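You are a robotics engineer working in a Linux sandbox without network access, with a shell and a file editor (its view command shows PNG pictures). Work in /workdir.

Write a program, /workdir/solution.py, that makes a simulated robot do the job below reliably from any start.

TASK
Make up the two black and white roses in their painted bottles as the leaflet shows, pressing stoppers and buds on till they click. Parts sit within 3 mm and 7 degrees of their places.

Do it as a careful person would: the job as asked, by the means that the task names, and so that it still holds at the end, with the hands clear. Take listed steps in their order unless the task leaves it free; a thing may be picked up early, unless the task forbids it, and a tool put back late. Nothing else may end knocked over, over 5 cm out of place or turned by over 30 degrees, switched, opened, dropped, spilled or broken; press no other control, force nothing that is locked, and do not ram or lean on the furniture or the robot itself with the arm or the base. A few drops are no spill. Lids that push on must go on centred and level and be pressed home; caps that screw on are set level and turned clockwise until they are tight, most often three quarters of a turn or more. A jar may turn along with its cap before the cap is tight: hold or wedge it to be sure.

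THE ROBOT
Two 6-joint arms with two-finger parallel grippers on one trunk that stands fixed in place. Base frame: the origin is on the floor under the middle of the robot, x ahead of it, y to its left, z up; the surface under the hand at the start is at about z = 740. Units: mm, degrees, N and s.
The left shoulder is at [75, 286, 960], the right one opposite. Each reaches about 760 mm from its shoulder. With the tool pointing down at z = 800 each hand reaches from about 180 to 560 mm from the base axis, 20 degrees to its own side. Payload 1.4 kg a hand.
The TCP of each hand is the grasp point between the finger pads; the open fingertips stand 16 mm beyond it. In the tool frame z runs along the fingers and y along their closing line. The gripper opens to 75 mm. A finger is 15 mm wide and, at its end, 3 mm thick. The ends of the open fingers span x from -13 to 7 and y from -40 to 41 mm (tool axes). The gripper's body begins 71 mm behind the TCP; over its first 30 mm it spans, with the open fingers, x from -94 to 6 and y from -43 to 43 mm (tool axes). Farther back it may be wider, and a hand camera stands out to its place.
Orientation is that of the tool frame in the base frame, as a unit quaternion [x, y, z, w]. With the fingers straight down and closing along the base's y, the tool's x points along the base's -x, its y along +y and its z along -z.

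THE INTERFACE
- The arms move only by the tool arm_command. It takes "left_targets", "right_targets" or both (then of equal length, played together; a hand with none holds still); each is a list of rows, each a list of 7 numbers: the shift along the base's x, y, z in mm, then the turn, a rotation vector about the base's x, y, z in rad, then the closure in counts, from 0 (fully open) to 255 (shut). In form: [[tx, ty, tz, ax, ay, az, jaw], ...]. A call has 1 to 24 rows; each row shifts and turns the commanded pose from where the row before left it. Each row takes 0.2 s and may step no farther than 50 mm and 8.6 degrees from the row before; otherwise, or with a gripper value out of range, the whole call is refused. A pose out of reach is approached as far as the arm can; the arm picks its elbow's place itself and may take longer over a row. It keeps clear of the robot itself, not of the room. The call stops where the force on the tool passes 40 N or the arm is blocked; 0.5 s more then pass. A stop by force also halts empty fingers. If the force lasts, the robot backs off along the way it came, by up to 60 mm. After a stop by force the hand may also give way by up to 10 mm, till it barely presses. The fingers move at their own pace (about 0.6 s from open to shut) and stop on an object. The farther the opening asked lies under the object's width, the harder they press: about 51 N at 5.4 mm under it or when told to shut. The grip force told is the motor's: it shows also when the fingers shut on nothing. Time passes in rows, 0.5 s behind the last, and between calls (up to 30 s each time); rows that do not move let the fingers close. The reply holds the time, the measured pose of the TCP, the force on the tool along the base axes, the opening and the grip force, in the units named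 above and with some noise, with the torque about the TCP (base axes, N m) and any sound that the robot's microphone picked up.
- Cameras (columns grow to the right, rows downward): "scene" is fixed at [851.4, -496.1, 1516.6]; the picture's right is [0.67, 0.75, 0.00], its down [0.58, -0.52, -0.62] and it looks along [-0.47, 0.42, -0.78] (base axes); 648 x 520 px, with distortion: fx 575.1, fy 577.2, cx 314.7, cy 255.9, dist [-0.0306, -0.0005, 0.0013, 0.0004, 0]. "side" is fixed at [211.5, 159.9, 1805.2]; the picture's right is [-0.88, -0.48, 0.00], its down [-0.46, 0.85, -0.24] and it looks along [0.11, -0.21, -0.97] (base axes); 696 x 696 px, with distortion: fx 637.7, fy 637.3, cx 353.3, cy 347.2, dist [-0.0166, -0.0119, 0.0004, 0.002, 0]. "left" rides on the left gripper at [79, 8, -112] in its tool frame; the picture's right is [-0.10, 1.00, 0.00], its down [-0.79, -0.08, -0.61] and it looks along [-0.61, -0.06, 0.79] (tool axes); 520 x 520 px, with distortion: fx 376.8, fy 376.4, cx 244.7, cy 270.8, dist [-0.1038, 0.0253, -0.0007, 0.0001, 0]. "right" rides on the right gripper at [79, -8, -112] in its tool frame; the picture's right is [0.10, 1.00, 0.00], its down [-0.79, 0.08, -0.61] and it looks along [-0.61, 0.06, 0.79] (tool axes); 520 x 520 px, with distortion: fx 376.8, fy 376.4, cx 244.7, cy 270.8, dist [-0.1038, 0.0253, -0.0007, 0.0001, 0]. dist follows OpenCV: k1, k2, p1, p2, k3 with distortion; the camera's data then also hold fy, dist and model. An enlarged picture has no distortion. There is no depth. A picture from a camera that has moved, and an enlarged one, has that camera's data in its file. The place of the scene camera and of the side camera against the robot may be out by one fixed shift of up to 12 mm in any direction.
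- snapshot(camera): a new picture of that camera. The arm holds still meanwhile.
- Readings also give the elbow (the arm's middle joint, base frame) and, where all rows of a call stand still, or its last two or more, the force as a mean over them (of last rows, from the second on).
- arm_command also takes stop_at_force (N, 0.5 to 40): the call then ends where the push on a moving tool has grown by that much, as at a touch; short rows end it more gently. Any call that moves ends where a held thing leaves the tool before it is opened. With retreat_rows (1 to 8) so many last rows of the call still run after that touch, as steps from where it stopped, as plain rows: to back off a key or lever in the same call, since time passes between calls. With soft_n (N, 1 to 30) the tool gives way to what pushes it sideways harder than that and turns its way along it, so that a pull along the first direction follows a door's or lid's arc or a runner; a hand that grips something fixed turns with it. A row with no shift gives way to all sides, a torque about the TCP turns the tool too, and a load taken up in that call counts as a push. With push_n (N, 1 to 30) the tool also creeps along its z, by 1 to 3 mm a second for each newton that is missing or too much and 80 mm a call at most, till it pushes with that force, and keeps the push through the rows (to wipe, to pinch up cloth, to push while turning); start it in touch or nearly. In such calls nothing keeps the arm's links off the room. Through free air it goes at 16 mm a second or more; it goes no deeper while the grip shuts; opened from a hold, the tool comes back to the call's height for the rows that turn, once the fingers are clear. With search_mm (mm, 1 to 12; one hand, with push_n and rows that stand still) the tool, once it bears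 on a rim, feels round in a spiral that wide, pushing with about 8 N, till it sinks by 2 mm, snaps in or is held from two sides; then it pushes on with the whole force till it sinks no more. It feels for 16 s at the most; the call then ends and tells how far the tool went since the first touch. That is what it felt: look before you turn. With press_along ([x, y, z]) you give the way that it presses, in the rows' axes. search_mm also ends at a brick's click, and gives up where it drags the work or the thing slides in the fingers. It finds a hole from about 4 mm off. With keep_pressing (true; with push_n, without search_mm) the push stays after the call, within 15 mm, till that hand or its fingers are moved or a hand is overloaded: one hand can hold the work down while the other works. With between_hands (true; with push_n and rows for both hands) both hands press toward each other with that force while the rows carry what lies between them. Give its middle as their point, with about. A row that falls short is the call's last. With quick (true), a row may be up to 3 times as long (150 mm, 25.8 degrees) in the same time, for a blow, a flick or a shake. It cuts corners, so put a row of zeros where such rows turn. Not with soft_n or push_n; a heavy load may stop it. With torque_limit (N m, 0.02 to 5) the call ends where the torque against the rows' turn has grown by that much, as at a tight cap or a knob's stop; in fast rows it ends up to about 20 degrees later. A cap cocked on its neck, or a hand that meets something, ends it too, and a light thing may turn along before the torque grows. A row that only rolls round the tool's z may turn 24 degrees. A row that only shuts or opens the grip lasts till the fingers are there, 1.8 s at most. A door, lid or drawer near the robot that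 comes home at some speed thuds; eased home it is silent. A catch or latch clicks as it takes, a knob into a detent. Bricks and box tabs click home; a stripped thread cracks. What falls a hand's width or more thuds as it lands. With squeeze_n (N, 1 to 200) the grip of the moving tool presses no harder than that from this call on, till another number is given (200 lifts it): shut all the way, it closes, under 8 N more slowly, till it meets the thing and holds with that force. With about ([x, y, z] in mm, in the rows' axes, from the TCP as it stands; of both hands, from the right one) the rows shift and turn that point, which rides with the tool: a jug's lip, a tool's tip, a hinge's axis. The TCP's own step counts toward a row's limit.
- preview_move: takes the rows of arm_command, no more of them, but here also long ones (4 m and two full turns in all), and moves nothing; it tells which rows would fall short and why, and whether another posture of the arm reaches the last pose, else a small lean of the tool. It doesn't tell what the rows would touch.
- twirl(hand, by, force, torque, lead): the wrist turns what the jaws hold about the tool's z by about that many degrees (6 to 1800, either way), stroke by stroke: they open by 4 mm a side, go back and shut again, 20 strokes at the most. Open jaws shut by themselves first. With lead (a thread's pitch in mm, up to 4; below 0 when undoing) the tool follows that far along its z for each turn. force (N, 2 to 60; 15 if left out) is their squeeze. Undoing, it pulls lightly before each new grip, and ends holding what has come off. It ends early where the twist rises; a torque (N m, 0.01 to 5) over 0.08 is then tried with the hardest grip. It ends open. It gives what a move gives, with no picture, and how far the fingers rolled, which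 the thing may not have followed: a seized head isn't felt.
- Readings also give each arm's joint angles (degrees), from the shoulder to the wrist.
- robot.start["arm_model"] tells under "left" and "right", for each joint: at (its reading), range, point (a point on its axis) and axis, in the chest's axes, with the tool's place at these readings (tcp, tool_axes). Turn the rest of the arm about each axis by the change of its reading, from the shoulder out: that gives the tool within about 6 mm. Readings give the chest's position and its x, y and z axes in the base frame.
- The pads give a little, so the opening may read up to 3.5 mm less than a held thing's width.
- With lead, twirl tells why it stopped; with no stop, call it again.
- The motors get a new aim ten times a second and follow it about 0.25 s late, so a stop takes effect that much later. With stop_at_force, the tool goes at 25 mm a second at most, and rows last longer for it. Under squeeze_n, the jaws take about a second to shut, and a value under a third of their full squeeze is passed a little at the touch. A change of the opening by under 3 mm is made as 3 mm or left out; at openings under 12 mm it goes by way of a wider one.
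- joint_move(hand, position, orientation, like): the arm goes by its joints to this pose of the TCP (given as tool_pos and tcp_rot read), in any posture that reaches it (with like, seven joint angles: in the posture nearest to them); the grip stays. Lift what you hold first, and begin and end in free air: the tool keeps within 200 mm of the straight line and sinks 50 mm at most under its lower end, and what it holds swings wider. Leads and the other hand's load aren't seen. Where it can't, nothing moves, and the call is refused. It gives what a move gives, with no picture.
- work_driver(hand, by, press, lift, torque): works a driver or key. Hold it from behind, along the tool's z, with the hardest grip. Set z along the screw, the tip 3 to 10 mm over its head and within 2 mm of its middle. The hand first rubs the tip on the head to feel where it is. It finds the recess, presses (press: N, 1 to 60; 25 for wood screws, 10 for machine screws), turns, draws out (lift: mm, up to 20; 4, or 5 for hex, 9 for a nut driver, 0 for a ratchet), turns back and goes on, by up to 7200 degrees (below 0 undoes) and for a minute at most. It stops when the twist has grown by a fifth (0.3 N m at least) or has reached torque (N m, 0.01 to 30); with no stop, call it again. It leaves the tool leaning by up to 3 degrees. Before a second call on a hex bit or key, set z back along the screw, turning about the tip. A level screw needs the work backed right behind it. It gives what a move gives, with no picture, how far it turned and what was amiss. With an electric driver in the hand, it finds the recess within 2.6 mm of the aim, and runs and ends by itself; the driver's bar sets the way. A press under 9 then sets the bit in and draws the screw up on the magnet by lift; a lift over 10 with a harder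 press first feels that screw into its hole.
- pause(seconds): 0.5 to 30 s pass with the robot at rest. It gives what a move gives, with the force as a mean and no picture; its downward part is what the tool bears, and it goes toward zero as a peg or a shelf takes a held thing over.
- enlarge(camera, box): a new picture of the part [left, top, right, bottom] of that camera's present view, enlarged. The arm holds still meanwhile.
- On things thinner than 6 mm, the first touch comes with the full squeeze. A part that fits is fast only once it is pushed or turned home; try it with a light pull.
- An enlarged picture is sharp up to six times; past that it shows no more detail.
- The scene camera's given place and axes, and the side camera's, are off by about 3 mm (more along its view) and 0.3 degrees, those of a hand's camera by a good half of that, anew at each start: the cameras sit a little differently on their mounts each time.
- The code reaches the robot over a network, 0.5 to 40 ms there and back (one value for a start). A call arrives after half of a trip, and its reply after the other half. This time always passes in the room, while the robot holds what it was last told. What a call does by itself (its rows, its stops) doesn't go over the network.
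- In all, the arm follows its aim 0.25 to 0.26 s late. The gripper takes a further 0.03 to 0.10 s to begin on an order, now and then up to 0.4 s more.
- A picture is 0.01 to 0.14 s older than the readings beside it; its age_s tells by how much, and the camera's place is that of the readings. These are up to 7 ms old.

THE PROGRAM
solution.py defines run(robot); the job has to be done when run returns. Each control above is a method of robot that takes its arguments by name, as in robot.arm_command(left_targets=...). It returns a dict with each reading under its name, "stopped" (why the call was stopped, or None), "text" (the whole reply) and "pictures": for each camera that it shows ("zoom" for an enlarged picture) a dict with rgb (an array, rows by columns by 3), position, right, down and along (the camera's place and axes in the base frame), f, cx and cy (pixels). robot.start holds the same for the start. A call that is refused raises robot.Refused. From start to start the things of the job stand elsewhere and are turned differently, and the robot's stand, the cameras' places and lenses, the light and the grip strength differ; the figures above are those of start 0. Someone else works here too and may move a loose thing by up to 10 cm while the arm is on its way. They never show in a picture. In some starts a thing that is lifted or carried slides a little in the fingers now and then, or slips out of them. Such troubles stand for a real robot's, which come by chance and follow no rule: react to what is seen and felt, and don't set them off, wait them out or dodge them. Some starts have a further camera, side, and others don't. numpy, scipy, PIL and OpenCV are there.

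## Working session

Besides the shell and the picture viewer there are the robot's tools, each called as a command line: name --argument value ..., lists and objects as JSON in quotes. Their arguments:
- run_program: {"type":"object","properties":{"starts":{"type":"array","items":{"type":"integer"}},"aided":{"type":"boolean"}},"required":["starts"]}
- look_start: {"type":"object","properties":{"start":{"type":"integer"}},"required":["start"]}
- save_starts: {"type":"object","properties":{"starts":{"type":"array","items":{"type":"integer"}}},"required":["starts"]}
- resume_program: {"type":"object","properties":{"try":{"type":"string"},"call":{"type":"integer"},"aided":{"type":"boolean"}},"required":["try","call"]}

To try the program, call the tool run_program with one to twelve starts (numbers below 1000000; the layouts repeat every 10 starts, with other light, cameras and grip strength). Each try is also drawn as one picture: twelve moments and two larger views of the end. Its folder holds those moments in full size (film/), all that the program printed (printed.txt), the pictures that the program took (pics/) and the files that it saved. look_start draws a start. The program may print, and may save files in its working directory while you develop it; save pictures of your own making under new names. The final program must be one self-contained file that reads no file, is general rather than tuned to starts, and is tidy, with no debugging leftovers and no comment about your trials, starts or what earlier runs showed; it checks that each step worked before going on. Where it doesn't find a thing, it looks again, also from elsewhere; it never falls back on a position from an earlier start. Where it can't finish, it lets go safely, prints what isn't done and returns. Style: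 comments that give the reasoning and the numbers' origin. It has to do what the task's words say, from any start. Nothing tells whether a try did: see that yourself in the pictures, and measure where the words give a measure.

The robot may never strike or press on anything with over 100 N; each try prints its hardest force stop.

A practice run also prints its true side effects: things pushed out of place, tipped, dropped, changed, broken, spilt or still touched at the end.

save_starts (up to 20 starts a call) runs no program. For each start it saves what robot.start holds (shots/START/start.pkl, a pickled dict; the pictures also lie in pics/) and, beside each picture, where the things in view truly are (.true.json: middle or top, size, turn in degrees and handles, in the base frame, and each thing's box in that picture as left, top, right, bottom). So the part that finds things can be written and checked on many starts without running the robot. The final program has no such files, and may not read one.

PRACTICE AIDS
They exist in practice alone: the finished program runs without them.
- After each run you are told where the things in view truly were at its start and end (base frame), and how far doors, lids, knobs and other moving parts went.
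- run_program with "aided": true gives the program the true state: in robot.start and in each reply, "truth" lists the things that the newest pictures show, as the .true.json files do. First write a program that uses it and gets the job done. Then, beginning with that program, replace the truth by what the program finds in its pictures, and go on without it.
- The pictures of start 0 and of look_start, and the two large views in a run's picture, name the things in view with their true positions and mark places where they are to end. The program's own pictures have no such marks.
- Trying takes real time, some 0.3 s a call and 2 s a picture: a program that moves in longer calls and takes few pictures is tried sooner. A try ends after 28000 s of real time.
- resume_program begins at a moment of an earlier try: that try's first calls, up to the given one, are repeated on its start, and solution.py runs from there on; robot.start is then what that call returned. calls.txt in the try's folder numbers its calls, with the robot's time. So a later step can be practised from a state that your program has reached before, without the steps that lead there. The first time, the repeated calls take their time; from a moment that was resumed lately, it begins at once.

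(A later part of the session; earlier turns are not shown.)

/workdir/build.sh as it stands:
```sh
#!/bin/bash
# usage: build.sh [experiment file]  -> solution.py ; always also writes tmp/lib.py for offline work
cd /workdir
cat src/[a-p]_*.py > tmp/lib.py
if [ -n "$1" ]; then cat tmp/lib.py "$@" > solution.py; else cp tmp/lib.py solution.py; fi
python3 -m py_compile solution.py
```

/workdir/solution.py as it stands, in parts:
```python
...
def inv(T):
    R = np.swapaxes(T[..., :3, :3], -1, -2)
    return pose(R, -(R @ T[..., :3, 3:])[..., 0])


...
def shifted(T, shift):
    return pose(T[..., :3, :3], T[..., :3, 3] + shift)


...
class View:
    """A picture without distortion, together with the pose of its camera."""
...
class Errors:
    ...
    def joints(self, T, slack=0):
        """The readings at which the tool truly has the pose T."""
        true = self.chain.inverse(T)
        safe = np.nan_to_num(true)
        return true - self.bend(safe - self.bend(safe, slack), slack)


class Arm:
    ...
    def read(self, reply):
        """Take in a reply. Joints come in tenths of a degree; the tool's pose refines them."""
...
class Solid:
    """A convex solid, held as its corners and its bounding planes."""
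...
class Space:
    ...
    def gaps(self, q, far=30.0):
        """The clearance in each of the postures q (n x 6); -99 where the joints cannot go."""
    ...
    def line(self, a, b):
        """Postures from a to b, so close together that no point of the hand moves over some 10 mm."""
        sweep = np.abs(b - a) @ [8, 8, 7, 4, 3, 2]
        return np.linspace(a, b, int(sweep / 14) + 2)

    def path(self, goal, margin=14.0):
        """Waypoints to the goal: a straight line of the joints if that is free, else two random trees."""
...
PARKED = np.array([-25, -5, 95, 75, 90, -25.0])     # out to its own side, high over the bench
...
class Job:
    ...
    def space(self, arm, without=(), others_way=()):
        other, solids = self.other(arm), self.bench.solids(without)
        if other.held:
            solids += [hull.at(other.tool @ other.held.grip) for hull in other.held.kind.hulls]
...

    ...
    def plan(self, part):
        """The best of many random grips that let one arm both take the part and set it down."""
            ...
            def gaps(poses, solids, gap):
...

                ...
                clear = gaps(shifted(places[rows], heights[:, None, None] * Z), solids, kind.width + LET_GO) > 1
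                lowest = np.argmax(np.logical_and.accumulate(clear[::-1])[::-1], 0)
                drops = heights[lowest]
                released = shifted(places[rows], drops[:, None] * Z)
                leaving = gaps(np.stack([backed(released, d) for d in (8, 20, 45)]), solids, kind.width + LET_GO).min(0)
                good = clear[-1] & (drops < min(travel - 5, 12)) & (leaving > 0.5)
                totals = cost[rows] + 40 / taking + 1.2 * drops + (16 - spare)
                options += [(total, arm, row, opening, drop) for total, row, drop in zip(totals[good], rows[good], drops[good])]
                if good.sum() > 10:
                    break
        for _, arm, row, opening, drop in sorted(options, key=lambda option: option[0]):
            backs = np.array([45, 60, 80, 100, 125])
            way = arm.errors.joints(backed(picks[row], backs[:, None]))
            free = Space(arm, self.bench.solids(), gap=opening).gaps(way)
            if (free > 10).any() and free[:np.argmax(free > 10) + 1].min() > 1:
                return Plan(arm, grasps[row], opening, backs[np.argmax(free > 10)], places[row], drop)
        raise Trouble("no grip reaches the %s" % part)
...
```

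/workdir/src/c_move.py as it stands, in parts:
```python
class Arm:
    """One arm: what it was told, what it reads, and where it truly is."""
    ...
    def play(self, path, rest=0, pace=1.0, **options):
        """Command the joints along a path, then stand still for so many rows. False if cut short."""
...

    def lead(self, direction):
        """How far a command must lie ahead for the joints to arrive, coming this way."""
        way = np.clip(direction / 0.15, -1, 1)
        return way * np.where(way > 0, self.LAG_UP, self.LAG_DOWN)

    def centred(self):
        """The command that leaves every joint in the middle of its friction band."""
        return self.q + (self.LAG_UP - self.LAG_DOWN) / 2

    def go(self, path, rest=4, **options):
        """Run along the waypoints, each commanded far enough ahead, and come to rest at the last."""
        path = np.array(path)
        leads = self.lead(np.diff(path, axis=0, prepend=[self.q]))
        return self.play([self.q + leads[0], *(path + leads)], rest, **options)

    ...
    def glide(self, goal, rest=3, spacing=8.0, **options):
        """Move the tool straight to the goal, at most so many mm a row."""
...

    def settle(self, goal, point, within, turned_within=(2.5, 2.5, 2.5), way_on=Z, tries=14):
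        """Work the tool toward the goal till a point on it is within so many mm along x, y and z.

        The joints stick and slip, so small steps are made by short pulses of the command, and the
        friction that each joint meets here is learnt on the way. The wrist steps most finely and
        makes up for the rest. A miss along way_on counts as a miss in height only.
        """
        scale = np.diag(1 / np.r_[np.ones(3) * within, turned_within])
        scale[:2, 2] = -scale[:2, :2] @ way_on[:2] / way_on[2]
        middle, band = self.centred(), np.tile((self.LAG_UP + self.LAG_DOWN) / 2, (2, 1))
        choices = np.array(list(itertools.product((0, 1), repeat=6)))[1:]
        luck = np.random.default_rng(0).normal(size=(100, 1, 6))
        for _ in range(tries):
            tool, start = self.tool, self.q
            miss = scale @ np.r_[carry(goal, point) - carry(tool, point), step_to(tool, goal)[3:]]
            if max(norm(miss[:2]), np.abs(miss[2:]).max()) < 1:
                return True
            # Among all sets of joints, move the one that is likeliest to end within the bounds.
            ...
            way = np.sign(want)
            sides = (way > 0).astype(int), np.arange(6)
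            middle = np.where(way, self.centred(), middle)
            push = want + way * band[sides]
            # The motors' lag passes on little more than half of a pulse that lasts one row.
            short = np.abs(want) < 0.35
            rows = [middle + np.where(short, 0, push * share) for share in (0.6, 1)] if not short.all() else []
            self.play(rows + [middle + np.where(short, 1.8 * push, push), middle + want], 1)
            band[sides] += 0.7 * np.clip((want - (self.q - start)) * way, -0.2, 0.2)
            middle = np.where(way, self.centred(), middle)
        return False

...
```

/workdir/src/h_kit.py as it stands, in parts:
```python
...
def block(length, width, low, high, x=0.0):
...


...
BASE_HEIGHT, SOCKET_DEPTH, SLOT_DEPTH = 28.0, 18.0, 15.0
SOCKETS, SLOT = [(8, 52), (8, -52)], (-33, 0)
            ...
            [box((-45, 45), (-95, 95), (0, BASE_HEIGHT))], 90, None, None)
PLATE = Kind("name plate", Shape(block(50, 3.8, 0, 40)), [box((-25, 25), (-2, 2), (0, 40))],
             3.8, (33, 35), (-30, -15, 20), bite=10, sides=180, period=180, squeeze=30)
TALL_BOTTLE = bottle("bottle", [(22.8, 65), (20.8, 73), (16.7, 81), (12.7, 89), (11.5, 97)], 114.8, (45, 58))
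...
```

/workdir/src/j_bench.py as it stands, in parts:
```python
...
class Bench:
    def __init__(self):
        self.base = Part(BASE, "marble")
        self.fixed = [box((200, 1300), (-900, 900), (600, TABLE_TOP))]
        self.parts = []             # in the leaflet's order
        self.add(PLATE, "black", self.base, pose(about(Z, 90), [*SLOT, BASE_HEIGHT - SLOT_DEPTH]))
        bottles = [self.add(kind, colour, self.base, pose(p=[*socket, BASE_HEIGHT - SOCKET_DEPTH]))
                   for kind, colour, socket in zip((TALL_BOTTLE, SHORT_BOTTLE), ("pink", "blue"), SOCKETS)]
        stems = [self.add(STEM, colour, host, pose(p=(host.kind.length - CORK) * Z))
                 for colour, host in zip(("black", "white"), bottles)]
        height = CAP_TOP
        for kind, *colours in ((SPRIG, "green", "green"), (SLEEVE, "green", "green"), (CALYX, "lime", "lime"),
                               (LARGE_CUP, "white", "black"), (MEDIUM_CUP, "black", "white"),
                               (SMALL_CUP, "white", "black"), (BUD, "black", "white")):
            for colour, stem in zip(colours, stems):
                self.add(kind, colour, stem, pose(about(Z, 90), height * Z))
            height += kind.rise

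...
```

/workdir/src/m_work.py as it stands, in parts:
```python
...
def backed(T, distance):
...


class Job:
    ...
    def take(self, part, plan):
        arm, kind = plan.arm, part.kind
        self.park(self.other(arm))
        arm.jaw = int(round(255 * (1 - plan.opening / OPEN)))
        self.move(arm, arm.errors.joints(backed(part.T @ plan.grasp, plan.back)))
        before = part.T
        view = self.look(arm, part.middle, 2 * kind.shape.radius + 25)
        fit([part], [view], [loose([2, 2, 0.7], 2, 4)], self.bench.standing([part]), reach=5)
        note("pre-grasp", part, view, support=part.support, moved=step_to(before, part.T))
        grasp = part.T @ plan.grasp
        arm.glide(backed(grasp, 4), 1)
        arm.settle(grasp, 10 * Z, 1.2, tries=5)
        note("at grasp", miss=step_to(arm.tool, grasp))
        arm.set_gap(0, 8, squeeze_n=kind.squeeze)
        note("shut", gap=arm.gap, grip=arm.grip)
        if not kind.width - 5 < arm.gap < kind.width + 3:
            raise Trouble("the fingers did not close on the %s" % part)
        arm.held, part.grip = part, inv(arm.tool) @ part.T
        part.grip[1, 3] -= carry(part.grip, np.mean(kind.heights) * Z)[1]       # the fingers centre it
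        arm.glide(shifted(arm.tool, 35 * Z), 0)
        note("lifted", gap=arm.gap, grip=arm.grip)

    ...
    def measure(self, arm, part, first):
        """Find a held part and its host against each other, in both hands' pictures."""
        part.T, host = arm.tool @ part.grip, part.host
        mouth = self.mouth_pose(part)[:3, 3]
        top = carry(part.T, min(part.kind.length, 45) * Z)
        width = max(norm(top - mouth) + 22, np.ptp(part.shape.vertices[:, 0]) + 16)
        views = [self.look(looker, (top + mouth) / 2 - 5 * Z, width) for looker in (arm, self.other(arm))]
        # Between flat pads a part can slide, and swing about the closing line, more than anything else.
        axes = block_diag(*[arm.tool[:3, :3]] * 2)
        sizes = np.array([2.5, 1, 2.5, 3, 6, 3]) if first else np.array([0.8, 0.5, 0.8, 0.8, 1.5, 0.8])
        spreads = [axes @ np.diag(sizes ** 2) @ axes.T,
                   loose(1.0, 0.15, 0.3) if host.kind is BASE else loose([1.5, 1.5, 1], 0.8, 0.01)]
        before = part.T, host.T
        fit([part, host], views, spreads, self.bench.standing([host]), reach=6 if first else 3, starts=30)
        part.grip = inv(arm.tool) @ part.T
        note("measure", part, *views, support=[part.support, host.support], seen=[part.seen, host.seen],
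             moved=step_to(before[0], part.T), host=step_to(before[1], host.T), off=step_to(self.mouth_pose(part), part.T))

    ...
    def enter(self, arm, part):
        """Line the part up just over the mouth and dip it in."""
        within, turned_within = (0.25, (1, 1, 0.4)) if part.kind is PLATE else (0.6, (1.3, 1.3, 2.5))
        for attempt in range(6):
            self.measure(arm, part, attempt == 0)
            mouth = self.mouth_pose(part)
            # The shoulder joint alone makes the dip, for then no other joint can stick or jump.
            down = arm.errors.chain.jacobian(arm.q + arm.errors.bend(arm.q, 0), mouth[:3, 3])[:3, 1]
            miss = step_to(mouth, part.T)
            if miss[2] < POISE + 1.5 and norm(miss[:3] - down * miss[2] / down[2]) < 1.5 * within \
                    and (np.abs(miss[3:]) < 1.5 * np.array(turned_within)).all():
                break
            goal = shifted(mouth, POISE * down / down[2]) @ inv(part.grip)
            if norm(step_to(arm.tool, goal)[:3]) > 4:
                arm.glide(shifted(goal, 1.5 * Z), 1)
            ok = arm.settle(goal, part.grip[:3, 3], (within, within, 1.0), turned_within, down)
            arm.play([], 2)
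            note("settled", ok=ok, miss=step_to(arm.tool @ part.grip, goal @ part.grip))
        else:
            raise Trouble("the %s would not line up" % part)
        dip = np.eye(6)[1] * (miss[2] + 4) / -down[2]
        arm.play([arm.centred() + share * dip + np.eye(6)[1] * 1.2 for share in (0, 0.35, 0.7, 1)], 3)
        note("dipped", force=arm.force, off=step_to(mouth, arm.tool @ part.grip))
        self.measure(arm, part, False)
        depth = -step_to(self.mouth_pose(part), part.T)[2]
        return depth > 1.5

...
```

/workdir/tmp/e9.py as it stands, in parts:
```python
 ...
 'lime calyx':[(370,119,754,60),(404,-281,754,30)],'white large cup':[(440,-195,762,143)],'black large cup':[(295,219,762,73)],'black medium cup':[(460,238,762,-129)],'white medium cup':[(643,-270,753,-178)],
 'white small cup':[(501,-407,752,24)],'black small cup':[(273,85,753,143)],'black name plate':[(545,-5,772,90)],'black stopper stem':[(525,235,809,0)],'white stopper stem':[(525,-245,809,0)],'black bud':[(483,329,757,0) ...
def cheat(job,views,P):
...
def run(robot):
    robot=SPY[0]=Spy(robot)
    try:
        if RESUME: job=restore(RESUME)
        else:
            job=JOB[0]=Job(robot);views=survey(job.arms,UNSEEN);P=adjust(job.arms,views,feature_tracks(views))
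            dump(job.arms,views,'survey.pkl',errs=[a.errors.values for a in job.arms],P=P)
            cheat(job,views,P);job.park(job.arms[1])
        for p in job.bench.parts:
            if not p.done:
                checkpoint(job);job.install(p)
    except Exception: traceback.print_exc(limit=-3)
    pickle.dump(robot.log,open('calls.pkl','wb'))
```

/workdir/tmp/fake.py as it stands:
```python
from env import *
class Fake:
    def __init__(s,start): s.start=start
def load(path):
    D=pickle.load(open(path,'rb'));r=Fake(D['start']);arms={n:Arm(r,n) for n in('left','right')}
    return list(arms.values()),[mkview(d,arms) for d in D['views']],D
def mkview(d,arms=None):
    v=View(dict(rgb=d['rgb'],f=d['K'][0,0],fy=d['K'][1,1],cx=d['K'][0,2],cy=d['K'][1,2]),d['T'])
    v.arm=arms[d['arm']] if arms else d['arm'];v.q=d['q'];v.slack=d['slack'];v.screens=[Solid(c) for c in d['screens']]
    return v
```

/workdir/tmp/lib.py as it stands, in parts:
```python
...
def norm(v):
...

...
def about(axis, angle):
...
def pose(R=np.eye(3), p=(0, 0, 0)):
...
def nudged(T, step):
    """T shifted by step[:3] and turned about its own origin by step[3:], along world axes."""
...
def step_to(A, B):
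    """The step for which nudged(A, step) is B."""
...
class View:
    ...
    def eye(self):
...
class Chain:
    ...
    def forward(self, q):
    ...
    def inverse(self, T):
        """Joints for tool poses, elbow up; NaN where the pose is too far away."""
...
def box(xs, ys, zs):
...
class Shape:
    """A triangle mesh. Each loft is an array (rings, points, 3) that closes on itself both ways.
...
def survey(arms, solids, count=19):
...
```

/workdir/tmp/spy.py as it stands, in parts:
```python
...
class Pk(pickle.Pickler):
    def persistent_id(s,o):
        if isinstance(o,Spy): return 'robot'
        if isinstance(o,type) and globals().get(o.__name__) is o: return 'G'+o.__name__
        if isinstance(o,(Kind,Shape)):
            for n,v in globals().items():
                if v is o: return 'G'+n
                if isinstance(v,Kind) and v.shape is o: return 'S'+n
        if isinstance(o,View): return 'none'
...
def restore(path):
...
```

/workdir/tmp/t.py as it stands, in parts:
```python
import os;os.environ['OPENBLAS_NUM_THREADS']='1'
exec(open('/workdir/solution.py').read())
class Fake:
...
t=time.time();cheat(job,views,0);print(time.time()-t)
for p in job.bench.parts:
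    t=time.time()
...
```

```bash
cd /workdir && head -5 src/c_move.py | cat -A | head -5; sed -i 's/^REAL_JOINTS = \(.*\)$/OPEN = 75.0                                 # the widest opening of the fingers\nREAL_JOINTS = \1/' src/b_arm.py; grep -n "OPEN =" src/*.py; ./build.sh tmp/spy.py tmp/e9.py; cd tmp; python3 t.py | tail -19
```

```text
$
class Arm:$
    """One arm: what it was told, what it reads, and where it truly is."""$
$
    # A joint comes to rest this far behind its command (degrees), going up and going down.$
src/b_arm.py:7:OPEN = 75.0                                 # the widest opening of the fingers
no grip reaches the black name plate
   0    0.0 plan pink bottle arm=left pitch=-24.8 opening=61.4 back=45.0 drop=0.5 q=[34.0,33.0,99.0,23.0,93.0,11.0] t=0.3 
   0    0.0 plan blue bottle arm=right pitch=-25.0 opening=61.4 back=45.0 drop=0.5 q=[34.0,33.0,103.0,18.0,94.0,15.0] t=0.4 
   0    0.0 plan black stopper stem arm=left pitch=-45.0 opening=41.2 back=45.0 drop=0.5 q=[27.0,15.0,115.0,8.0,67.0,-21.0] t=0.2 
   0    0.0 plan white stopper stem arm=right pitch=-43.9 opening=41.2 back=45.0 drop=0.5 q=[24.0,20.0,112.0,14.0,56.0,-38.0] t=0.2 
   0    0.0 plan green leaf sprig arm=left pitch=-35.5 opening=29.2 back=45.0 drop=0.5 q=[26.0,28.0,86.0,48.0,56.0,-58.0] t=0.3 
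   0    0.0 plan green leaf sprig arm=right pitch=-30.2 opening=29.2 back=45.0 drop=0.5 q=[27.0,29.0,88.0,47.0,61.0,-57.0] t=0.8 
   0    0.0 plan green sleeve arm=left pitch=-26.5 opening=28.5 back=45.0 drop=0.5 q=[32.0,23.0,86.0,44.0,83.0,-9.0] t=0.4 
   0    0.0 plan green sleeve arm=right pitch=-24.4 opening=28.5 back=45.0 drop=0.5 q=[33.0,24.0,90.0,40.0,89.0,4.0] t=0.3 
   0    0.0 plan lime calyx arm=left pitch=-25.9 opening=38.1 back=45.0 drop=0.5 q=[35.0,24.0,80.0,51.0,97.0,20.0] t=0.4 
   0    0.0 plan lime calyx arm=right pitch=-19.2 opening=38.1 back=45.0 drop=0.5 q=[32.0,29.0,77.0,54.0,81.0,-17.0] t=0.3 
   0    0.0 plan white large cup arm=right pitch=-36.8 opening=71.5 back=45.0 drop=0.5 q=[40.0,26.0,76.0,40.0,79.0,-11.0] t=0.3 
   0    0.0 plan black large cup arm=right pitch=-28.0 opening=71.5 back=45.0 drop=0.5 q=[29.0,22.0,83.0,50.0,71.0,-32.0] t=0.3 
   0    0.0 plan black medium cup arm=left pitch=-26.1 opening=58.7 back=45.0 drop=6.5 q=[34.0,24.0,75.0,55.0,91.0,8.0] t=0.4 
   0    0.0 plan white medium cup arm=right pitch=-30.7 opening=58.7 back=45.0 drop=6.5 q=[37.0,21.0,84.0,49.0,108.0,39.0] t=0.3 
   0    0.0 plan white small cup arm=right pitch=-38.3 opening=45.8 back=45.0 drop=8.5 q=[39.0,27.0,73.0,43.0,71.0,-21.0] t=0.2 
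   0    0.0 plan black small cup arm=right pitch=-21.3 opening=45.8 back=45.0 drop=8.5 q=[33.0,26.0,74.0,57.0,90.0,7.0] t=0.3 
   0    0.0 plan black bud arm=left pitch=-76.0 opening=25.0 back=45.0 drop=6.5 q=[54.0,16.0,107.0,14.0,158.0,47.0] t=0.2 
   0    0.0 plan white bud arm=right pitch=-70.5 opening=32.0 back=45.0 drop=6.5 q=[27.0,-3.0,138.0,-26.0,72.0,-4.0] t=0.2 
```

```bash
cd /workdir/tmp && sed -i 's/^for p in job.bench.parts:$/pickle.dump(0,open("\/dev\/null","wb"));Pk(open("job6.pkl","wb")).dump((job,0))\nfor p in job.bench.parts:/' t.py && sed -i 's/if isinstance(o,Spy): return/if isinstance(o,Spy) or type(o).__name__=="Fake": return/' spy.py && cd .. && ./build.sh tmp/spy.py tmp/e9.py && cd tmp && python3 t.py >/dev/null; cat > t2.py <<'E'
import os;os.environ['OPENBLAS_NUM_THREADS']='1'
src=open('/workdir/solution.py').read()
import re
src=re.sub(r'\n( +)(rows = rows\[.*|rows, taking = .*|good = .*)',r'\n\1\2;print(len(rows),end=" ")',src).replace('if good.sum() > 10','if print(clear.sum(1),leaving[:5]) or good.sum()>10')
exec(src)
job=restore('job6.pkl');job.plan(job.bench.parts[0])
E
python3 t2.py 2>&1 | head
```

```text
0 0 0 0 0 [0 0 0 0 0 0 0 0 0] []
0 0 0 0 0 [0 0 0 0 0 0 0 0 0] []
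0 0 0 0 0 [0 0 0 0 0 0 0 0 0] []
0 0 0 0 0 [0 0 0 0 0 0 0 0 0] []
Traceback (most recent call last):
  File "/workdir/tmp/t2.py", line 6, in <module>
    job=restore('job6.pkl');job.plan(job.bench.parts[0])
                            ~~~~~~~~^^^^^^^^^^^^^^^^^^^^
  File "<string>", line 1364, in plan
Trouble: no grip reaches the black name plate
```

```bash
cd /workdir && python3 - <<'E'
p='src/h_kit.py';s=open(p).read()
s=s.replace('''Shape(block(50, 3.8, 0, 40)), [box((-25, 25), (-2, 2), (0, 40))],
             3.8, (33, 35), (-30, -15, 20), bite=10, sides=180, period=180, squeeze=30)''','''Shape(block(3.8, 50, 0, 40)), [box((-2, 2), (-25, 25), (0, 40))],
             50, (29, 32), (-60, -25, 20), bite=6, sides=180, period=180, squeeze=20)''')
open(p,'w').write(s)
p='src/j_bench.py';s=open(p).read()
s=s.replace("pose(about(Z, 90), [*SLOT, BASE_HEIGHT - SLOT_DEPTH])","pose(p=[*SLOT, BASE_HEIGHT - SLOT_DEPTH])")
open(p,'w').write(s)
p='src/m_work.py';s=open(p).read()
s=s.replace("np.ptp(part.shape.vertices[:, 0]) + 16","np.ptp(part.shape.vertices[:, :2]) + 16")
open(p,'w').write(s)
E
sed -i 's/(545,-5,772,90)/(545,-5,772,0)/' tmp/e9.py; ./build.sh tmp/spy.py tmp/e9.py; cd tmp; python3 t.py | grep -A1 "plate"
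```

```text
   0    0.0 found black name plate support=0.56 off=[0.2,-0.0,-0.5] 
   0    0.0 found pink bottle support=0.6 off=[1.0,0.3,0.3] 
--
   0    0.0 plan black name plate arm=right pitch=-31.7 opening=66.0 back=45.0 drop=0.5 q=[47.0,32.0,106.0,17.0,111.0,45.0] t=0.4 
   0    0.0 plan pink bottle arm=left pitch=-24.8 opening=61.4 back=45.0 drop=0.5 q=[34.0,33.0,99.0,23.0,93.0,11.0] t=0.3 
```

run_program --starts '[26]' --aided true

```text
start 26: the program ran to its end; ended at 174 s after 91 calls; force stops 0; side effects: rose plate is still touched; picture: runs/017_start26/film.png
truly, at the start (base frame, mm): bud bottle middle [518.0, 114.0, 806.0], turned 82.0 degrees; leaf sprig middle [573.0, 282.0, 763.0], turned -83.0 degrees; stem sleeve middle [364.0, -334.0, 763.0], turned 148.0 degrees; calyx middle [370.0, 119.0, 754.0], turned 60.0 degrees; large petal cup middle [440.0, -195.0, 762.0], turned 143.0 degrees; medium petal cup middle [460.0, 238.0, 762.0], turned -129.0 degrees; small petal cup middle [501.0, -407.0, 752.0], turned 24.0 degrees; bud bottle middle [566.0, -122.0, 796.0], turned 117.0 degrees; leaf sprig middle [392.0, -133.0, 763.0], turned -2.0 degrees; stem sleeve middle [473.0, 184.0, 763.0], turned -25.0 degrees; calyx middle [404.0, -281.0, 754.0], turned 30.0 degrees; large petal cup middle [295.0, 219.0, 762.0], turned 73.0 degrees; medium petal cup middle [643.0, -270.0, 753.0], turned -178.0 degrees; small petal cup middle [273.0, 85.0, 753.0], turned 143.0 degrees; name plate middle [545.0, -5.0, 772.0], turned -90.0 degrees; stopper stem middle [525.0, 235.0, 809.0], turned -90.0 degrees
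truly, at the end (base frame, mm): bud bottle middle [518.0, 114.0, 806.0], turned 82.0 degrees; leaf sprig middle [573.0, 282.0, 763.0], turned -83.0 degrees; stem sleeve middle [364.0, -334.0, 763.0], turned 148.0 degrees; calyx middle [370.0, 119.0, 754.0], turned 60.0 degrees; large petal cup middle [440.0, -195.0, 762.0], turned 143.0 degrees; medium petal cup middle [460.0, 238.0, 762.0], turned -129.0 degrees; small petal cup middle [501.0, -407.0, 752.0], turned 24.0 degrees; bud bottle middle [566.0, -122.0, 796.0], turned 117.0 degrees; leaf sprig middle [392.0, -133.0, 763.0], turned -1.0 degrees; stem sleeve middle [473.0, 184.0, 763.0], turned -25.0 degrees; calyx middle [404.0, -281.0, 754.0], turned 30.0 degrees; large petal cup middle [295.0, 219.0, 762.0], turned 73.0 degrees; medium petal cup middle [643.0, -270.0, 753.0], turned -178.0 degrees; small petal cup middle [273.0, 85.0, 753.0], turned 143.0 degrees; name plate middle [545.0, -5.0, 804.0], turned -90.0 degrees; stopper stem middle [525.0, 235.0, 809.0], turned -90.0 degrees
Traceback (most recent call last):
  File "solution.py", line 1421, in bring
    self.move(arm, arm.errors.joints(shifted(plan.place, (travel + HOVER) * Z)))
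    ~~~~~~~~~^^^^^^^^^^^^^^^^^^^^^^^^^^^^^^^^^^^^^^^^^^^^^^^^^^^^^^^^^^^^^^^^^^^
  File "solution.py", line 1274, in move
    if arm.go(self.space(arm).path(q, margin), rest):
              ~~~~~~~~~~~~~~~~~~~~^^^^^^^^^^^
  File "solution.py", line 668, in path
    raise Trouble("no free path for the %s arm" % self.arm.name)
<run_path>.Trouble: no free path for the right arm
```

```bash
cd /workdir; cat $(ls -d runs/*_start26 | tail -1)/log.txt | grep -v found | cut -c1-220
```

```text
  80  138.4 base  T=[420.6,-5.5,748.9] support=0.73 
  81  153.9 CHECKPOINT  
  81  153.9 plan  arm=right pitch=-31.7 opening=66.0 back=45.0 drop=0.5 q=[46.8,32.6,106.0,16.9,110.6,44.1] 
  83  159.2 pre-grasp black name plate support=0.57 moved=[3.0,-1.9,0.2,-0.1,-1.4,-0.1] #20
  89  169.0 at grasp  miss=[-0.9,-0.7,-2.6,0.1,0.8,0.0] 
  90  172.3 shut  gap=49.0 grip=16.7 
  91  174.1 lifted  gap=49.0 grip=15.8 
```

```bash
cd /workdir; sed -i 's/    except Exception: traceback.print_exc(limit=-3)/    except Exception as e: print(type(e).__name__,e,[f.name+str(f.lineno) for f in traceback.extract_tb(e.__traceback__)]);checkpoint(job)/' tmp/e9.py; cat > tmp/dev.py <<'E'
import os,sys,glob;os.environ['OPENBLAS_NUM_THREADS']='1'
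exec(compile(open('/workdir/solution.py').read(),'/workdir/solution.py','exec'))
np.set_printoptions(precision=2,suppress=True,linewidth=200)
def last(s='*',n=0): return sorted(glob.glob(f'/workdir/runs/*_start{s}'))[-1-n]
class Fake:
    def __init__(s,start): s.start=start
def mkview(d,arms=None):
    v=View(dict(rgb=d['rgb'],f=d['K'][0,0],fy=d['K'][1,1],cx=d['K'][0,2],cy=d['K'][1,2]),d['T'])
    v.arm=arms[d['arm']] if arms else d['arm'];v.q=d['q'];v.slack=d['slack'];v.screens=[Solid(c) for c in d['screens']]
    return v
def sheet(ims,fn='a.png',cols=3):
    ims=list(ims)
    while len(ims)%cols: ims.append(ims[0]*0)
    cv2.imwrite('/workdir/tmp/'+fn,np.vstack([np.hstack(ims[i:i+cols]) for i in range(0,len(ims),cols)])[...,::-1])
E
cat > tmp/ov.py <<'E'
import sys,glob,cv2,numpy as np
# ov.py start n1 n2 ... [sSIZE] : contact sheet of overlays
a=sys.argv[1:];size=400
if a[-1][0]=='s': size=int(a.pop()[1:])
d=a[0] if '/' in a[0] else sorted(glob.glob(f'/workdir/runs/*_start{a[0]}'))[-1];ims=[]
for n in a[1:]:
    im=cv2.imread(f'{d}/ov/{int(n):03d}.jpg')
    for i in range(0,im.shape[1],520):
        t=cv2.resize(im[:,i:i+520],(size,size),interpolation=cv2.INTER_AREA);cv2.putText(t,n,(4,18),0,.6,(0,255,255),2);ims.append(t)
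c=min(len(ims),1600//size//2*2)
while len(ims)%c: ims.append(ims[0]*0)
cv2.imwrite('/workdir/tmp/a.png',np.vstack([np.hstack(ims[i:i+c]) for i in range(0,len(ims),c)]))
E
cd tmp; python3 ov.py 26 1 20; cat > t.py <<'E'
from dev import *
job=restore(last(26)+'/ck/81.pkl');part=job.bench.parts[0];plan=job.plan(part);arm=plan.arm
arm.q=arm.errors.joints(shifted(part.T@plan.grasp,35*Z));arm.held=part;part.grip=inv(plan.grasp);arm.gap=49
job.arms[0].q=PARKED
sp=job.space(arm);g=arm.errors.joints(shifted(plan.place,29*Z));print(sp.gaps(sp.line(arm.q,g)))
t=time.time();print(sp.path(g),time.time()-t)
print([a.errors.values for a in job.arms])
E
python3 t.py
```

```text
[18.55 18.9  19.23 19.56 19.88 20.2  20.5  20.79 21.08 21.35 21.62 21.87 22.12 22.35 25.07 27.99 26.26 23.32 20.37 17.41 14.44 13.63 13.73 13.86 13.98 14.1  14.2  14.29 14.37 14.44 14.5  14.54 14.58
 14.6  14.61 14.61 14.6  14.58 14.54 14.5  14.44 14.37 14.28 14.19 14.08 13.96 13.83 13.69 13.54 13.37 13.19 13.  ]
[array([ 39.48,  39.13,  80.63,  22.77, 115.05,  70.12]), array([ 46.78,  29.25, 103.74,  22.46, 110.54,  44.09])] 0.018121957778930664
[array([ 0.48, -0.46,  1.25, -0.26,  1.97, -0.41, -1.57, -3.46, -1.52, -0.05, -0.99, -0.08,  0.02, -0.06,  0.46,  0.88,  0.68, -2.66,  0.06, -0.1 , -0.02,  0.  ,  0.11, -0.08,  0.74,  0.83,  0.  ,
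        0.04, -0.61, -0.04,  0.28, -0.01,  0.02,  0.12,  0.04,  0.02,  0.04,  0.06,  0.08]), array([ 0.14, -0.15,  0.81,  1.27,  1.4 , -1.49,  1.57,  3.46, -1.93,  0.06, -1.  ,  0.02, -0.01,  0.4 , -0.25, -0.72, -0.54,  1.11, -0.01, -0.18,  0.01, -0.  ,  0.12, -0.12,  0.55,  0.58, -0.  ,
        0.04, -0.6 ,  0.01,  0.15,  0.06,  0.  ,  0.15,  0.05, -0.  ,  0.05,  0.1 ,  0.09])]
```

View /workdir/tmp/a.png

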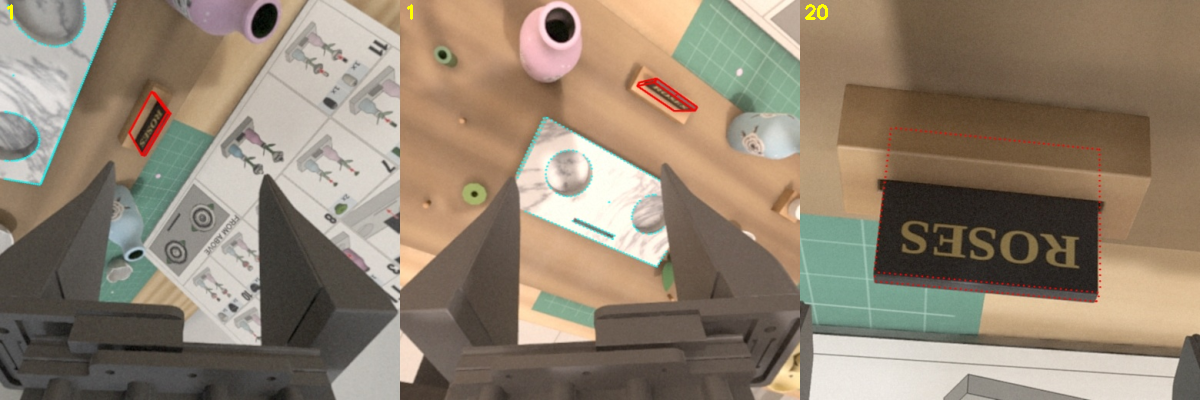

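```bash
cd /workdir/tmp; cat > t.py <<'E'
from dev import *
job=restore(last(26)+'/ck/81.pkl');part=job.bench.parts[0];plan=job.plan(part);arm=plan.arm
L=pickle.load(open(last(26)+'/calls.pkl','rb'));D=pickle.load(open(last(26)+'/ov/020.pkl','rb'));part.T=D['T'][1]
for n,k,r in L[81:]:
    if n=='arm_command':
        for a in job.arms:a.read(r)
        print(len(list(k.values())[0]),list(k)[0],step_to(arm.tool,part.T@plan.grasp),arm.force,arm.gap)
arm.held=part;part.grip=inv(plan.grasp);print(job.arms[0].q)
sp=job.space(arm);g=arm.errors.joints(shifted(plan.place,29*Z));print(sp.gaps(sp.line(arm.q,g)))
t=time.time();print(sp.path(g),time.time()-t)
E
python3 t.py
```

```text
22 right_targets [ 29.53  -0.63 -41.71  -0.16  -1.51  -0.73] [-4.8 -3.3 -0.4] 66.1
8 right_targets [ 4.69 -0.16 -6.75 -0.05 -0.52 -0.22] [-7.8 -5.9  1.2] 66.1
5 right_targets [ 0.37 -2.18 -8.6  -0.5   0.57 -0.1 ] [ 0.1 -0.5  1.1] 66.1
5 right_targets [ 0.51 -0.76 -3.7  -0.02  0.46  0.07] [ 0.3 -1.3  0. ] 66.1
5 right_targets [-1.2  -1.1  -4.27 -0.08  0.92  0.18] [ 1.4  1.5 -0.3] 66.1
5 right_targets [-1.23 -0.98 -4.11 -0.01  0.92  0.1 ] [ 0.3 -0.6 -1.1] 66.1
5 right_targets [-0.86 -0.65 -2.62  0.12  0.8   0.04] [-2.7 -1.8 -0.2] 66.1
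8 right_targets [-1.11 -0.83 -2.94  0.09  0.85  0.04] [-2.8 -2.7 -0.5] 49.0
6 right_targets [ -1.03  -1.12 -34.72   0.13   0.78   0.04] [-0.9 -1.2 -2.8] 49.0
[-25.28  -4.31  93.5   76.01  90.12 -25.13]
[19.02 19.36 19.69 20.01 20.32 20.62 20.91 21.2  21.47 21.73 21.98 22.22 22.45 22.71 24.57 27.8  25.91 22.79 19.53 16.26 13.61 13.75 13.87 13.99 14.09 14.18 14.26 14.33 14.39 14.43 14.47 14.49 14.5
 14.5  14.48 14.46 14.42 14.37 14.31 14.24 14.15 14.05 13.94 13.81 13.68 13.53 13.36 13.19 13.  ]
[array([ 39.5 ,  38.72,  81.7 ,  21.42, 115.58,  69.8 ]), array([ 46.78,  29.25, 103.74,  22.46, 110.54,  44.09])] 0.017836332321166992
```

```bash
cd /workdir/tmp; cat > t.py <<'E'
from dev import *
R=[]
for s in range(20,30):
    D=pickle.load(open(f'/workdir/runs/015_start{s}/survey.pkl','rb'))
    for si,side in enumerate(('left','right')):
      r=Fake(D['start']);a=Arm(r,side);told=a.ideal.forward(a.q);rec=[]
      for i,(n,k,r) in enumerate(D['log']):
        if n=='arm_command' and side+'_targets' in k:
            Q=[a.ideal.inverse(told)]
            for w in k[side+'_targets']: told=nudged(told,np.r_[w[:3],np.degrees(w[3:6])]);Q.append(a.ideal.inverse(told))
            a.read(r)
            if 'reach' in r['text']: break
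            Q=np.array(Q)
            if len(Q)>9 and side+'_mean force' in r and a.q[2]>42:
                d=Q[-1]-Q[-8];T=a.ideal.forward(a.q);rec.append(np.r_[s,si,d,Q[-1]-a.q,a.q,norm(T[:2,3]-[60,300*a.side])])
      R+=rec;rec=np.array(rec);out=''
      for j in range(6):
        for sg in(1,-1):
            m=rec[:,2+j]*sg>1.5;e=rec[m,8+j]*sg;out+=' %5.2f'%np.median(e) if len(e) else '     -'
        out+=' |'
      print(s,side[0],len(rec),out)
R=np.array(R)
for j in range(6):
    for sg in(1,-1):
        m=R[:,2+j]*sg>1.5;e=R[m,8+j]*sg
        A=np.c_[np.ones(m.sum()),(R[m,20]-400)/100,np.minimum(abs(R[m,2+j]),20)/10];c=np.linalg.lstsq(A,e,rcond=None)[0];print(j,sg,e.mean().round(2),e.std().round(2),c,(A@c-e).std().round(2))
E
python3 t.py; cat > t.py <<'E'
from dev import *
job=restore(last(26)+'/ck/81.pkl');part=job.bench.parts[0];plan=job.plan(part);arm=plan.arm
L=pickle.load(open(last(26)+'/calls.pkl','rb'));D=pickle.load(open(last(26)+'/ov/020.pkl','rb'));part.T=D['T'][1]
for i,(n,k,r) in enumerate(L):
    if n=='arm_command' and i>80:
        for a in job.arms:a.read(r)
        if i==89: part.grip=inv(arm.tool)@part.T
arm.held=part
sp=job.space(arm);g=arm.errors.joints(shifted(plan.place,29*Z));print(sp.gaps(sp.line(arm.q,g)))
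t=time.time();print(sp.path(g),time.time()-t)
E
python3 t.py
```

```text
20 l 10   0.19  0.22 |  0.83  0.88 |  0.92  1.04 |  0.74  0.62 |  0.59  0.69 |  0.68  0.30 |
20 r 5   0.35  0.39 |  0.83  0.37 |  0.62  0.98 |  0.83  0.85 |  0.95  0.76 |  0.59  0.76 |
21 l 15   0.33  0.09 |  0.81  1.02 |  0.92  1.22 |  0.82  0.88 |  0.76  0.68 |  0.75  0.52 |
21 r 17   0.22  0.21 |  0.99  0.83 |  0.88  0.84 |  0.75  1.12 |  0.69  0.81 |  0.42  0.54 |
22 l 14   0.35  0.51 |  1.26  0.92 |  0.61  0.99 |  0.75  0.80 |  0.80  0.68 |  0.59  0.50 |
22 r 10   0.38  0.14 |  0.92  0.54 |  0.88  0.83 |  0.72  0.67 |  0.99  0.87 |  0.67  0.33 |
23 l 10  -0.06  0.27 |  0.96  0.60 |  0.70  0.81 |  0.44  0.73 |  0.78  0.99 |  0.52  0.53 |
23 r 18   0.12  0.34 |  1.06  0.80 |  0.83  1.09 |  0.37  0.76 |  0.62  0.78 |  0.43  0.77 |
24 l 8   0.61  0.26 |  0.97  0.48 |  0.71  0.81 |  0.51  1.08 |  0.83  0.89 |  0.89  0.52 |
24 r 17   0.12  0.22 |  1.17  0.55 |  0.71  1.51 |  0.89  0.82 |  0.75  0.67 |  0.71  0.57 |
25 l 10   0.29  0.38 |  0.91  1.01 |  0.70  0.72 |  0.75  0.68 |  0.78  0.59 |  0.69  0.65 |
25 r 18   0.10  0.23 |  0.93  0.58 |  0.72  0.82 |  0.62  0.55 |  0.64  0.73 |  0.55  0.74 |
26 l 8   0.45  0.11 |  0.70  1.40 |  0.82  0.02 |  0.19  0.63 |  0.70  1.02 |  0.67  0.54 |
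26 r 11   0.40  0.33 |  1.21  0.85 |  0.68  1.63 |  1.10  1.01 |  0.92  0.71 |  0.53  0.48 |
27 l 8   0.36  0.50 |  1.23  0.72 |  0.50  1.68 |  0.21  0.67 |  0.85  0.84 |  0.56  0.64 |
27 r 10   0.24  0.25 |  0.96  0.79 |  0.69  0.89 |  0.50  0.47 |  0.95  0.79 |  0.50  0.45 |
28 l 8   0.06  0.35 |  0.93  0.96 |  0.86  0.91 |  0.27  0.81 |  0.82  0.91 |  0.27  0.58 |
28 r 10   0.23  0.27 |  0.91  0.56 |  0.70  1.04 |  0.67  0.95 |  0.94  1.05 |  0.58  0.54 |
29 l 10  -0.01  0.23 |  1.06  0.81 |  1.01  0.93 |  0.62  0.84 |  0.58  0.97 |  0.50  0.92 |
29 r 5  -0.29  0.68 |  0.68  0.55 |  0.92  1.74 |     -  1.16 | -0.30  2.15 | -1.12  1.61 |
0 1 0.22 0.32 [ 0.34 -0.09 -0.16] 0.29
0 -1 0.3 0.31 [ 0.28 -0.12 -0.09] 0.28
1 1 0.99 0.36 [0.94 0.18 0.07] 0.32
1 -1 0.82 0.47 [ 1.18  0.31 -0.02] 0.34
2 1 0.72 0.43 [ 0.54 -0.1   0.06] 0.42
2 -1 1.04 0.53 [0.89 0.03 0.14] 0.52
3 1 0.64 0.35 [ 0.59 -0.01  0.06] 0.35
3 -1 0.8 0.36 [0.65 0.02 0.23] 0.34
4 1 0.75 0.29 [ 0.54 -0.03  0.2 ] 0.27
4 -1 0.81 0.27 [ 0.64 -0.06  0.15] 0.25
5 1 0.57 0.32 [ 0.49 -0.02  0.08] 0.31
5 -1 0.61 0.36 [ 0.58 -0.02  0.02] 0.36
[16.03 16.37 16.69 17.01 17.31 17.61 17.9  18.18 18.45 18.71 18.96 19.19 19.88 23.09 26.31 27.57 24.33 21.07 17.81 14.53 11.25 10.73 10.84 10.95 11.05 11.14 11.22 11.29 11.34 11.39 11.42 11.44 11.45
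 11.45 11.44 11.41 11.37 11.32 11.26 11.19 11.1  11.   10.89 10.76 10.62 10.47 10.31 10.13  9.95]
[array([ 39.5 ,  38.72,  81.7 ,  21.42, 115.58,  69.8 ]), array([ 46.78,  29.25, 103.74,  22.46, 110.54,  44.09])] 0.013576030731201172
```

```bash
cd /workdir && python3 - <<'E'
p='src/c_move.py';s=open(p).read()
s=s.replace('''    # A joint comes to rest this far behind its command (degrees), going up and going down.
    LAG_UP = np.array([0.45, 0.95, 0.65, 0.50, 0.70, 0.65])
    LAG_DOWN = np.array([0.30, 1.45, 0.85, 0.55, 0.55, 0.55])
''','''    # A joint comes to rest this far behind its command (degrees), going down and going up, with
    # the hand 400 mm out; the shoulder's friction grows with each 100 mm more.
    LAG = np.array([[0.30, 1.30, 0.85, 0.60, 0.60, 0.55], [0.40, 0.95, 0.60, 0.55, 0.62, 0.58]])
    LAG_GROWTH = np.outer([0.3, 0.18], np.eye(6)[1])
''')
s=s.replace('''    def lead(self, direction):
        """How far a command must lie ahead for the joints to arrive, coming this way."""
        way = np.clip(direction / 0.15, -1, 1)
        return way * np.where(way > 0, self.LAG_UP, self.LAG_DOWN)
''','''    def lags(self, q):
        out = norm(self.ideal.forward(q)[..., :2, 3] - self.ideal.base[:2, 3])
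        return self.LAG + self.LAG_GROWTH * (out[..., None, None] - 400) / 100
''')
s=s.replace('''        return self.q + (self.LAG_UP - self.LAG_DOWN) / 2
''','''        down, up = self.lags(self.q)
        return self.q + (up - down) / 2
''')
s=s.replace('''        leads = self.lead(np.diff(path, axis=0, prepend=[self.q]))
''','''        ways, lags = np.clip(np.diff(path, axis=0, prepend=[self.q]) / 0.1, -1, 1), self.lags(path)
        leads = ways * np.where(ways > 0, lags[:, 1], lags[:, 0])
''')
s=s.replace("np.tile((self.LAG_UP + self.LAG_DOWN) / 2, (2, 1))","np.tile(self.lags(self.q).mean(0), (2, 1))")
s=s.replace("band[sides] += 0.7 * np.clip((want - (self.q - start)) * way, -0.2, 0.2)","band[sides] += 0.7 * np.clip((want - (self.q - start)) * way, -0.2, np.where(short, 0.2, 0.5))")
open(p,'w').write(s)
p='src/m_work.py';s=open(p).read()
s=s.replace("arm.glide(backed(grasp, 4), 1)","arm.glide(backed(grasp, 2), 2)").replace("1.2, tries=5)","1.2, tries=10)")
s=s.replace('''        arm.play([arm.centred() + share * dip + np.eye(6)[1] * 1.2 for share in (0, 0.35, 0.7, 1)], 3)''','''        arm.play([arm.centred() + share * dip + np.eye(6)[1] * arm.lags(arm.q).mean(0) for share in (0, 0.35, 0.7, 1)], 3)''')
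open(p,'w').write(s)
E
sed -i "s|^RESUME=.*|RESUME='/workdir/runs/017_start26/ck/81.pkl'|" tmp/e9.py; ./build.sh tmp/spy.py tmp/e9.py; tail -3 runs/017_start26/calls.txt | cut -c1-150;  sed -n '79,84p' runs/017_start26/calls.txt | cut -c1-100
```

```text
89 169.0 s arm_command
90 172.3 s arm_command
91 174.1 s arm_command
79 138.4 s arm_command
80 138.4 s snapshot
81 153.9 s arm_command
82 159.2 s arm_command
83 159.2 s enlarge
84 161.4 s arm_command
```

resume_program --try "017_start26" --call 81 --aided true

```text
start 26: the program ran to its end; ended at 171 s after 8 calls; force stops 0; side effects: rose plate is still touched; picture: runs/018_start26/film.png
truly, at the start (base frame, mm): bud bottle middle [518.0, 114.0, 806.0], turned 82.0 degrees; leaf sprig middle [573.0, 282.0, 763.0], turned -83.0 degrees; stem sleeve middle [364.0, -334.0, 763.0], turned 148.0 degrees; calyx middle [370.0, 119.0, 754.0], turned 60.0 degrees; large petal cup middle [440.0, -195.0, 762.0], turned 143.0 degrees; medium petal cup middle [460.0, 238.0, 762.0], turned -129.0 degrees; small petal cup middle [501.0, -407.0, 752.0], turned 24.0 degrees; bud bottle middle [566.0, -122.0, 796.0], turned 117.0 degrees; leaf sprig middle [392.0, -133.0, 763.0], turned -2.0 degrees; stem sleeve middle [473.0, 184.0, 763.0], turned -25.0 degrees; calyx middle [404.0, -281.0, 754.0], turned 30.0 degrees; large petal cup middle [295.0, 219.0, 762.0], turned 73.0 degrees; medium petal cup middle [643.0, -270.0, 753.0], turned -178.0 degrees; small petal cup middle [273.0, 85.0, 753.0], turned 143.0 degrees; name plate middle [545.0, -5.0, 772.0], turned -90.0 degrees; stopper stem middle [525.0, 235.0, 809.0], turned -90.0 degrees
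truly, at the end (base frame, mm): bud bottle middle [518.0, 114.0, 806.0], turned 82.0 degrees; leaf sprig middle [573.0, 282.0, 763.0], turned -83.0 degrees; stem sleeve middle [364.0, -334.0, 763.0], turned 148.0 degrees; calyx middle [370.0, 119.0, 754.0], turned 60.0 degrees; large petal cup middle [440.0, -195.0, 762.0], turned 143.0 degrees; medium petal cup middle [460.0, 238.0, 762.0], turned -129.0 degrees; small petal cup middle [501.0, -407.0, 752.0], turned 24.0 degrees; bud bottle middle [566.0, -122.0, 796.0], turned 117.0 degrees; leaf sprig middle [392.0, -133.0, 763.0], turned -2.0 degrees; stem sleeve middle [473.0, 184.0, 763.0], turned -25.0 degrees; calyx middle [404.0, -281.0, 754.0], turned 30.0 degrees; large petal cup middle [295.0, 219.0, 762.0], turned 73.0 degrees; medium petal cup middle [643.0, -270.0, 753.0], turned -178.0 degrees; small petal cup middle [273.0, 85.0, 753.0], turned 143.0 degrees; name plate middle [545.0, -6.0, 805.0], turned -90.0 degrees; stopper stem middle [525.0, 235.0, 809.0], turned -90.0 degrees
Trouble no free path for the right arm ['run1591', 'install1474', 'bring1423', 'move1276', 'path670']
```

```bash
cd /workdir; cat $(ls -d runs/*_start26 | tail -1)/log.txt | grep -v found | cut -c1-220 | head -70
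```

```text
  81  153.9 CHECKPOINT  
  81  153.9 plan  arm=right pitch=-31.7 opening=66.0 back=45.0 drop=0.5 q=[46.8,32.6,106.0,16.9,110.6,44.1] 
  83  159.3 pre-grasp black name plate support=0.57 moved=[1.9,-2.2,0.1,-0.1,0.2,-0.1] #1
  87  165.8 at grasp  miss=[-0.9,-0.5,1.2,-0.1,0.8,0.2] 
  88  169.1 shut  gap=49.3 grip=16.8 
  89  170.9 lifted  gap=49.3 grip=16.8 
  89  170.9 CHECKPOINT  
```

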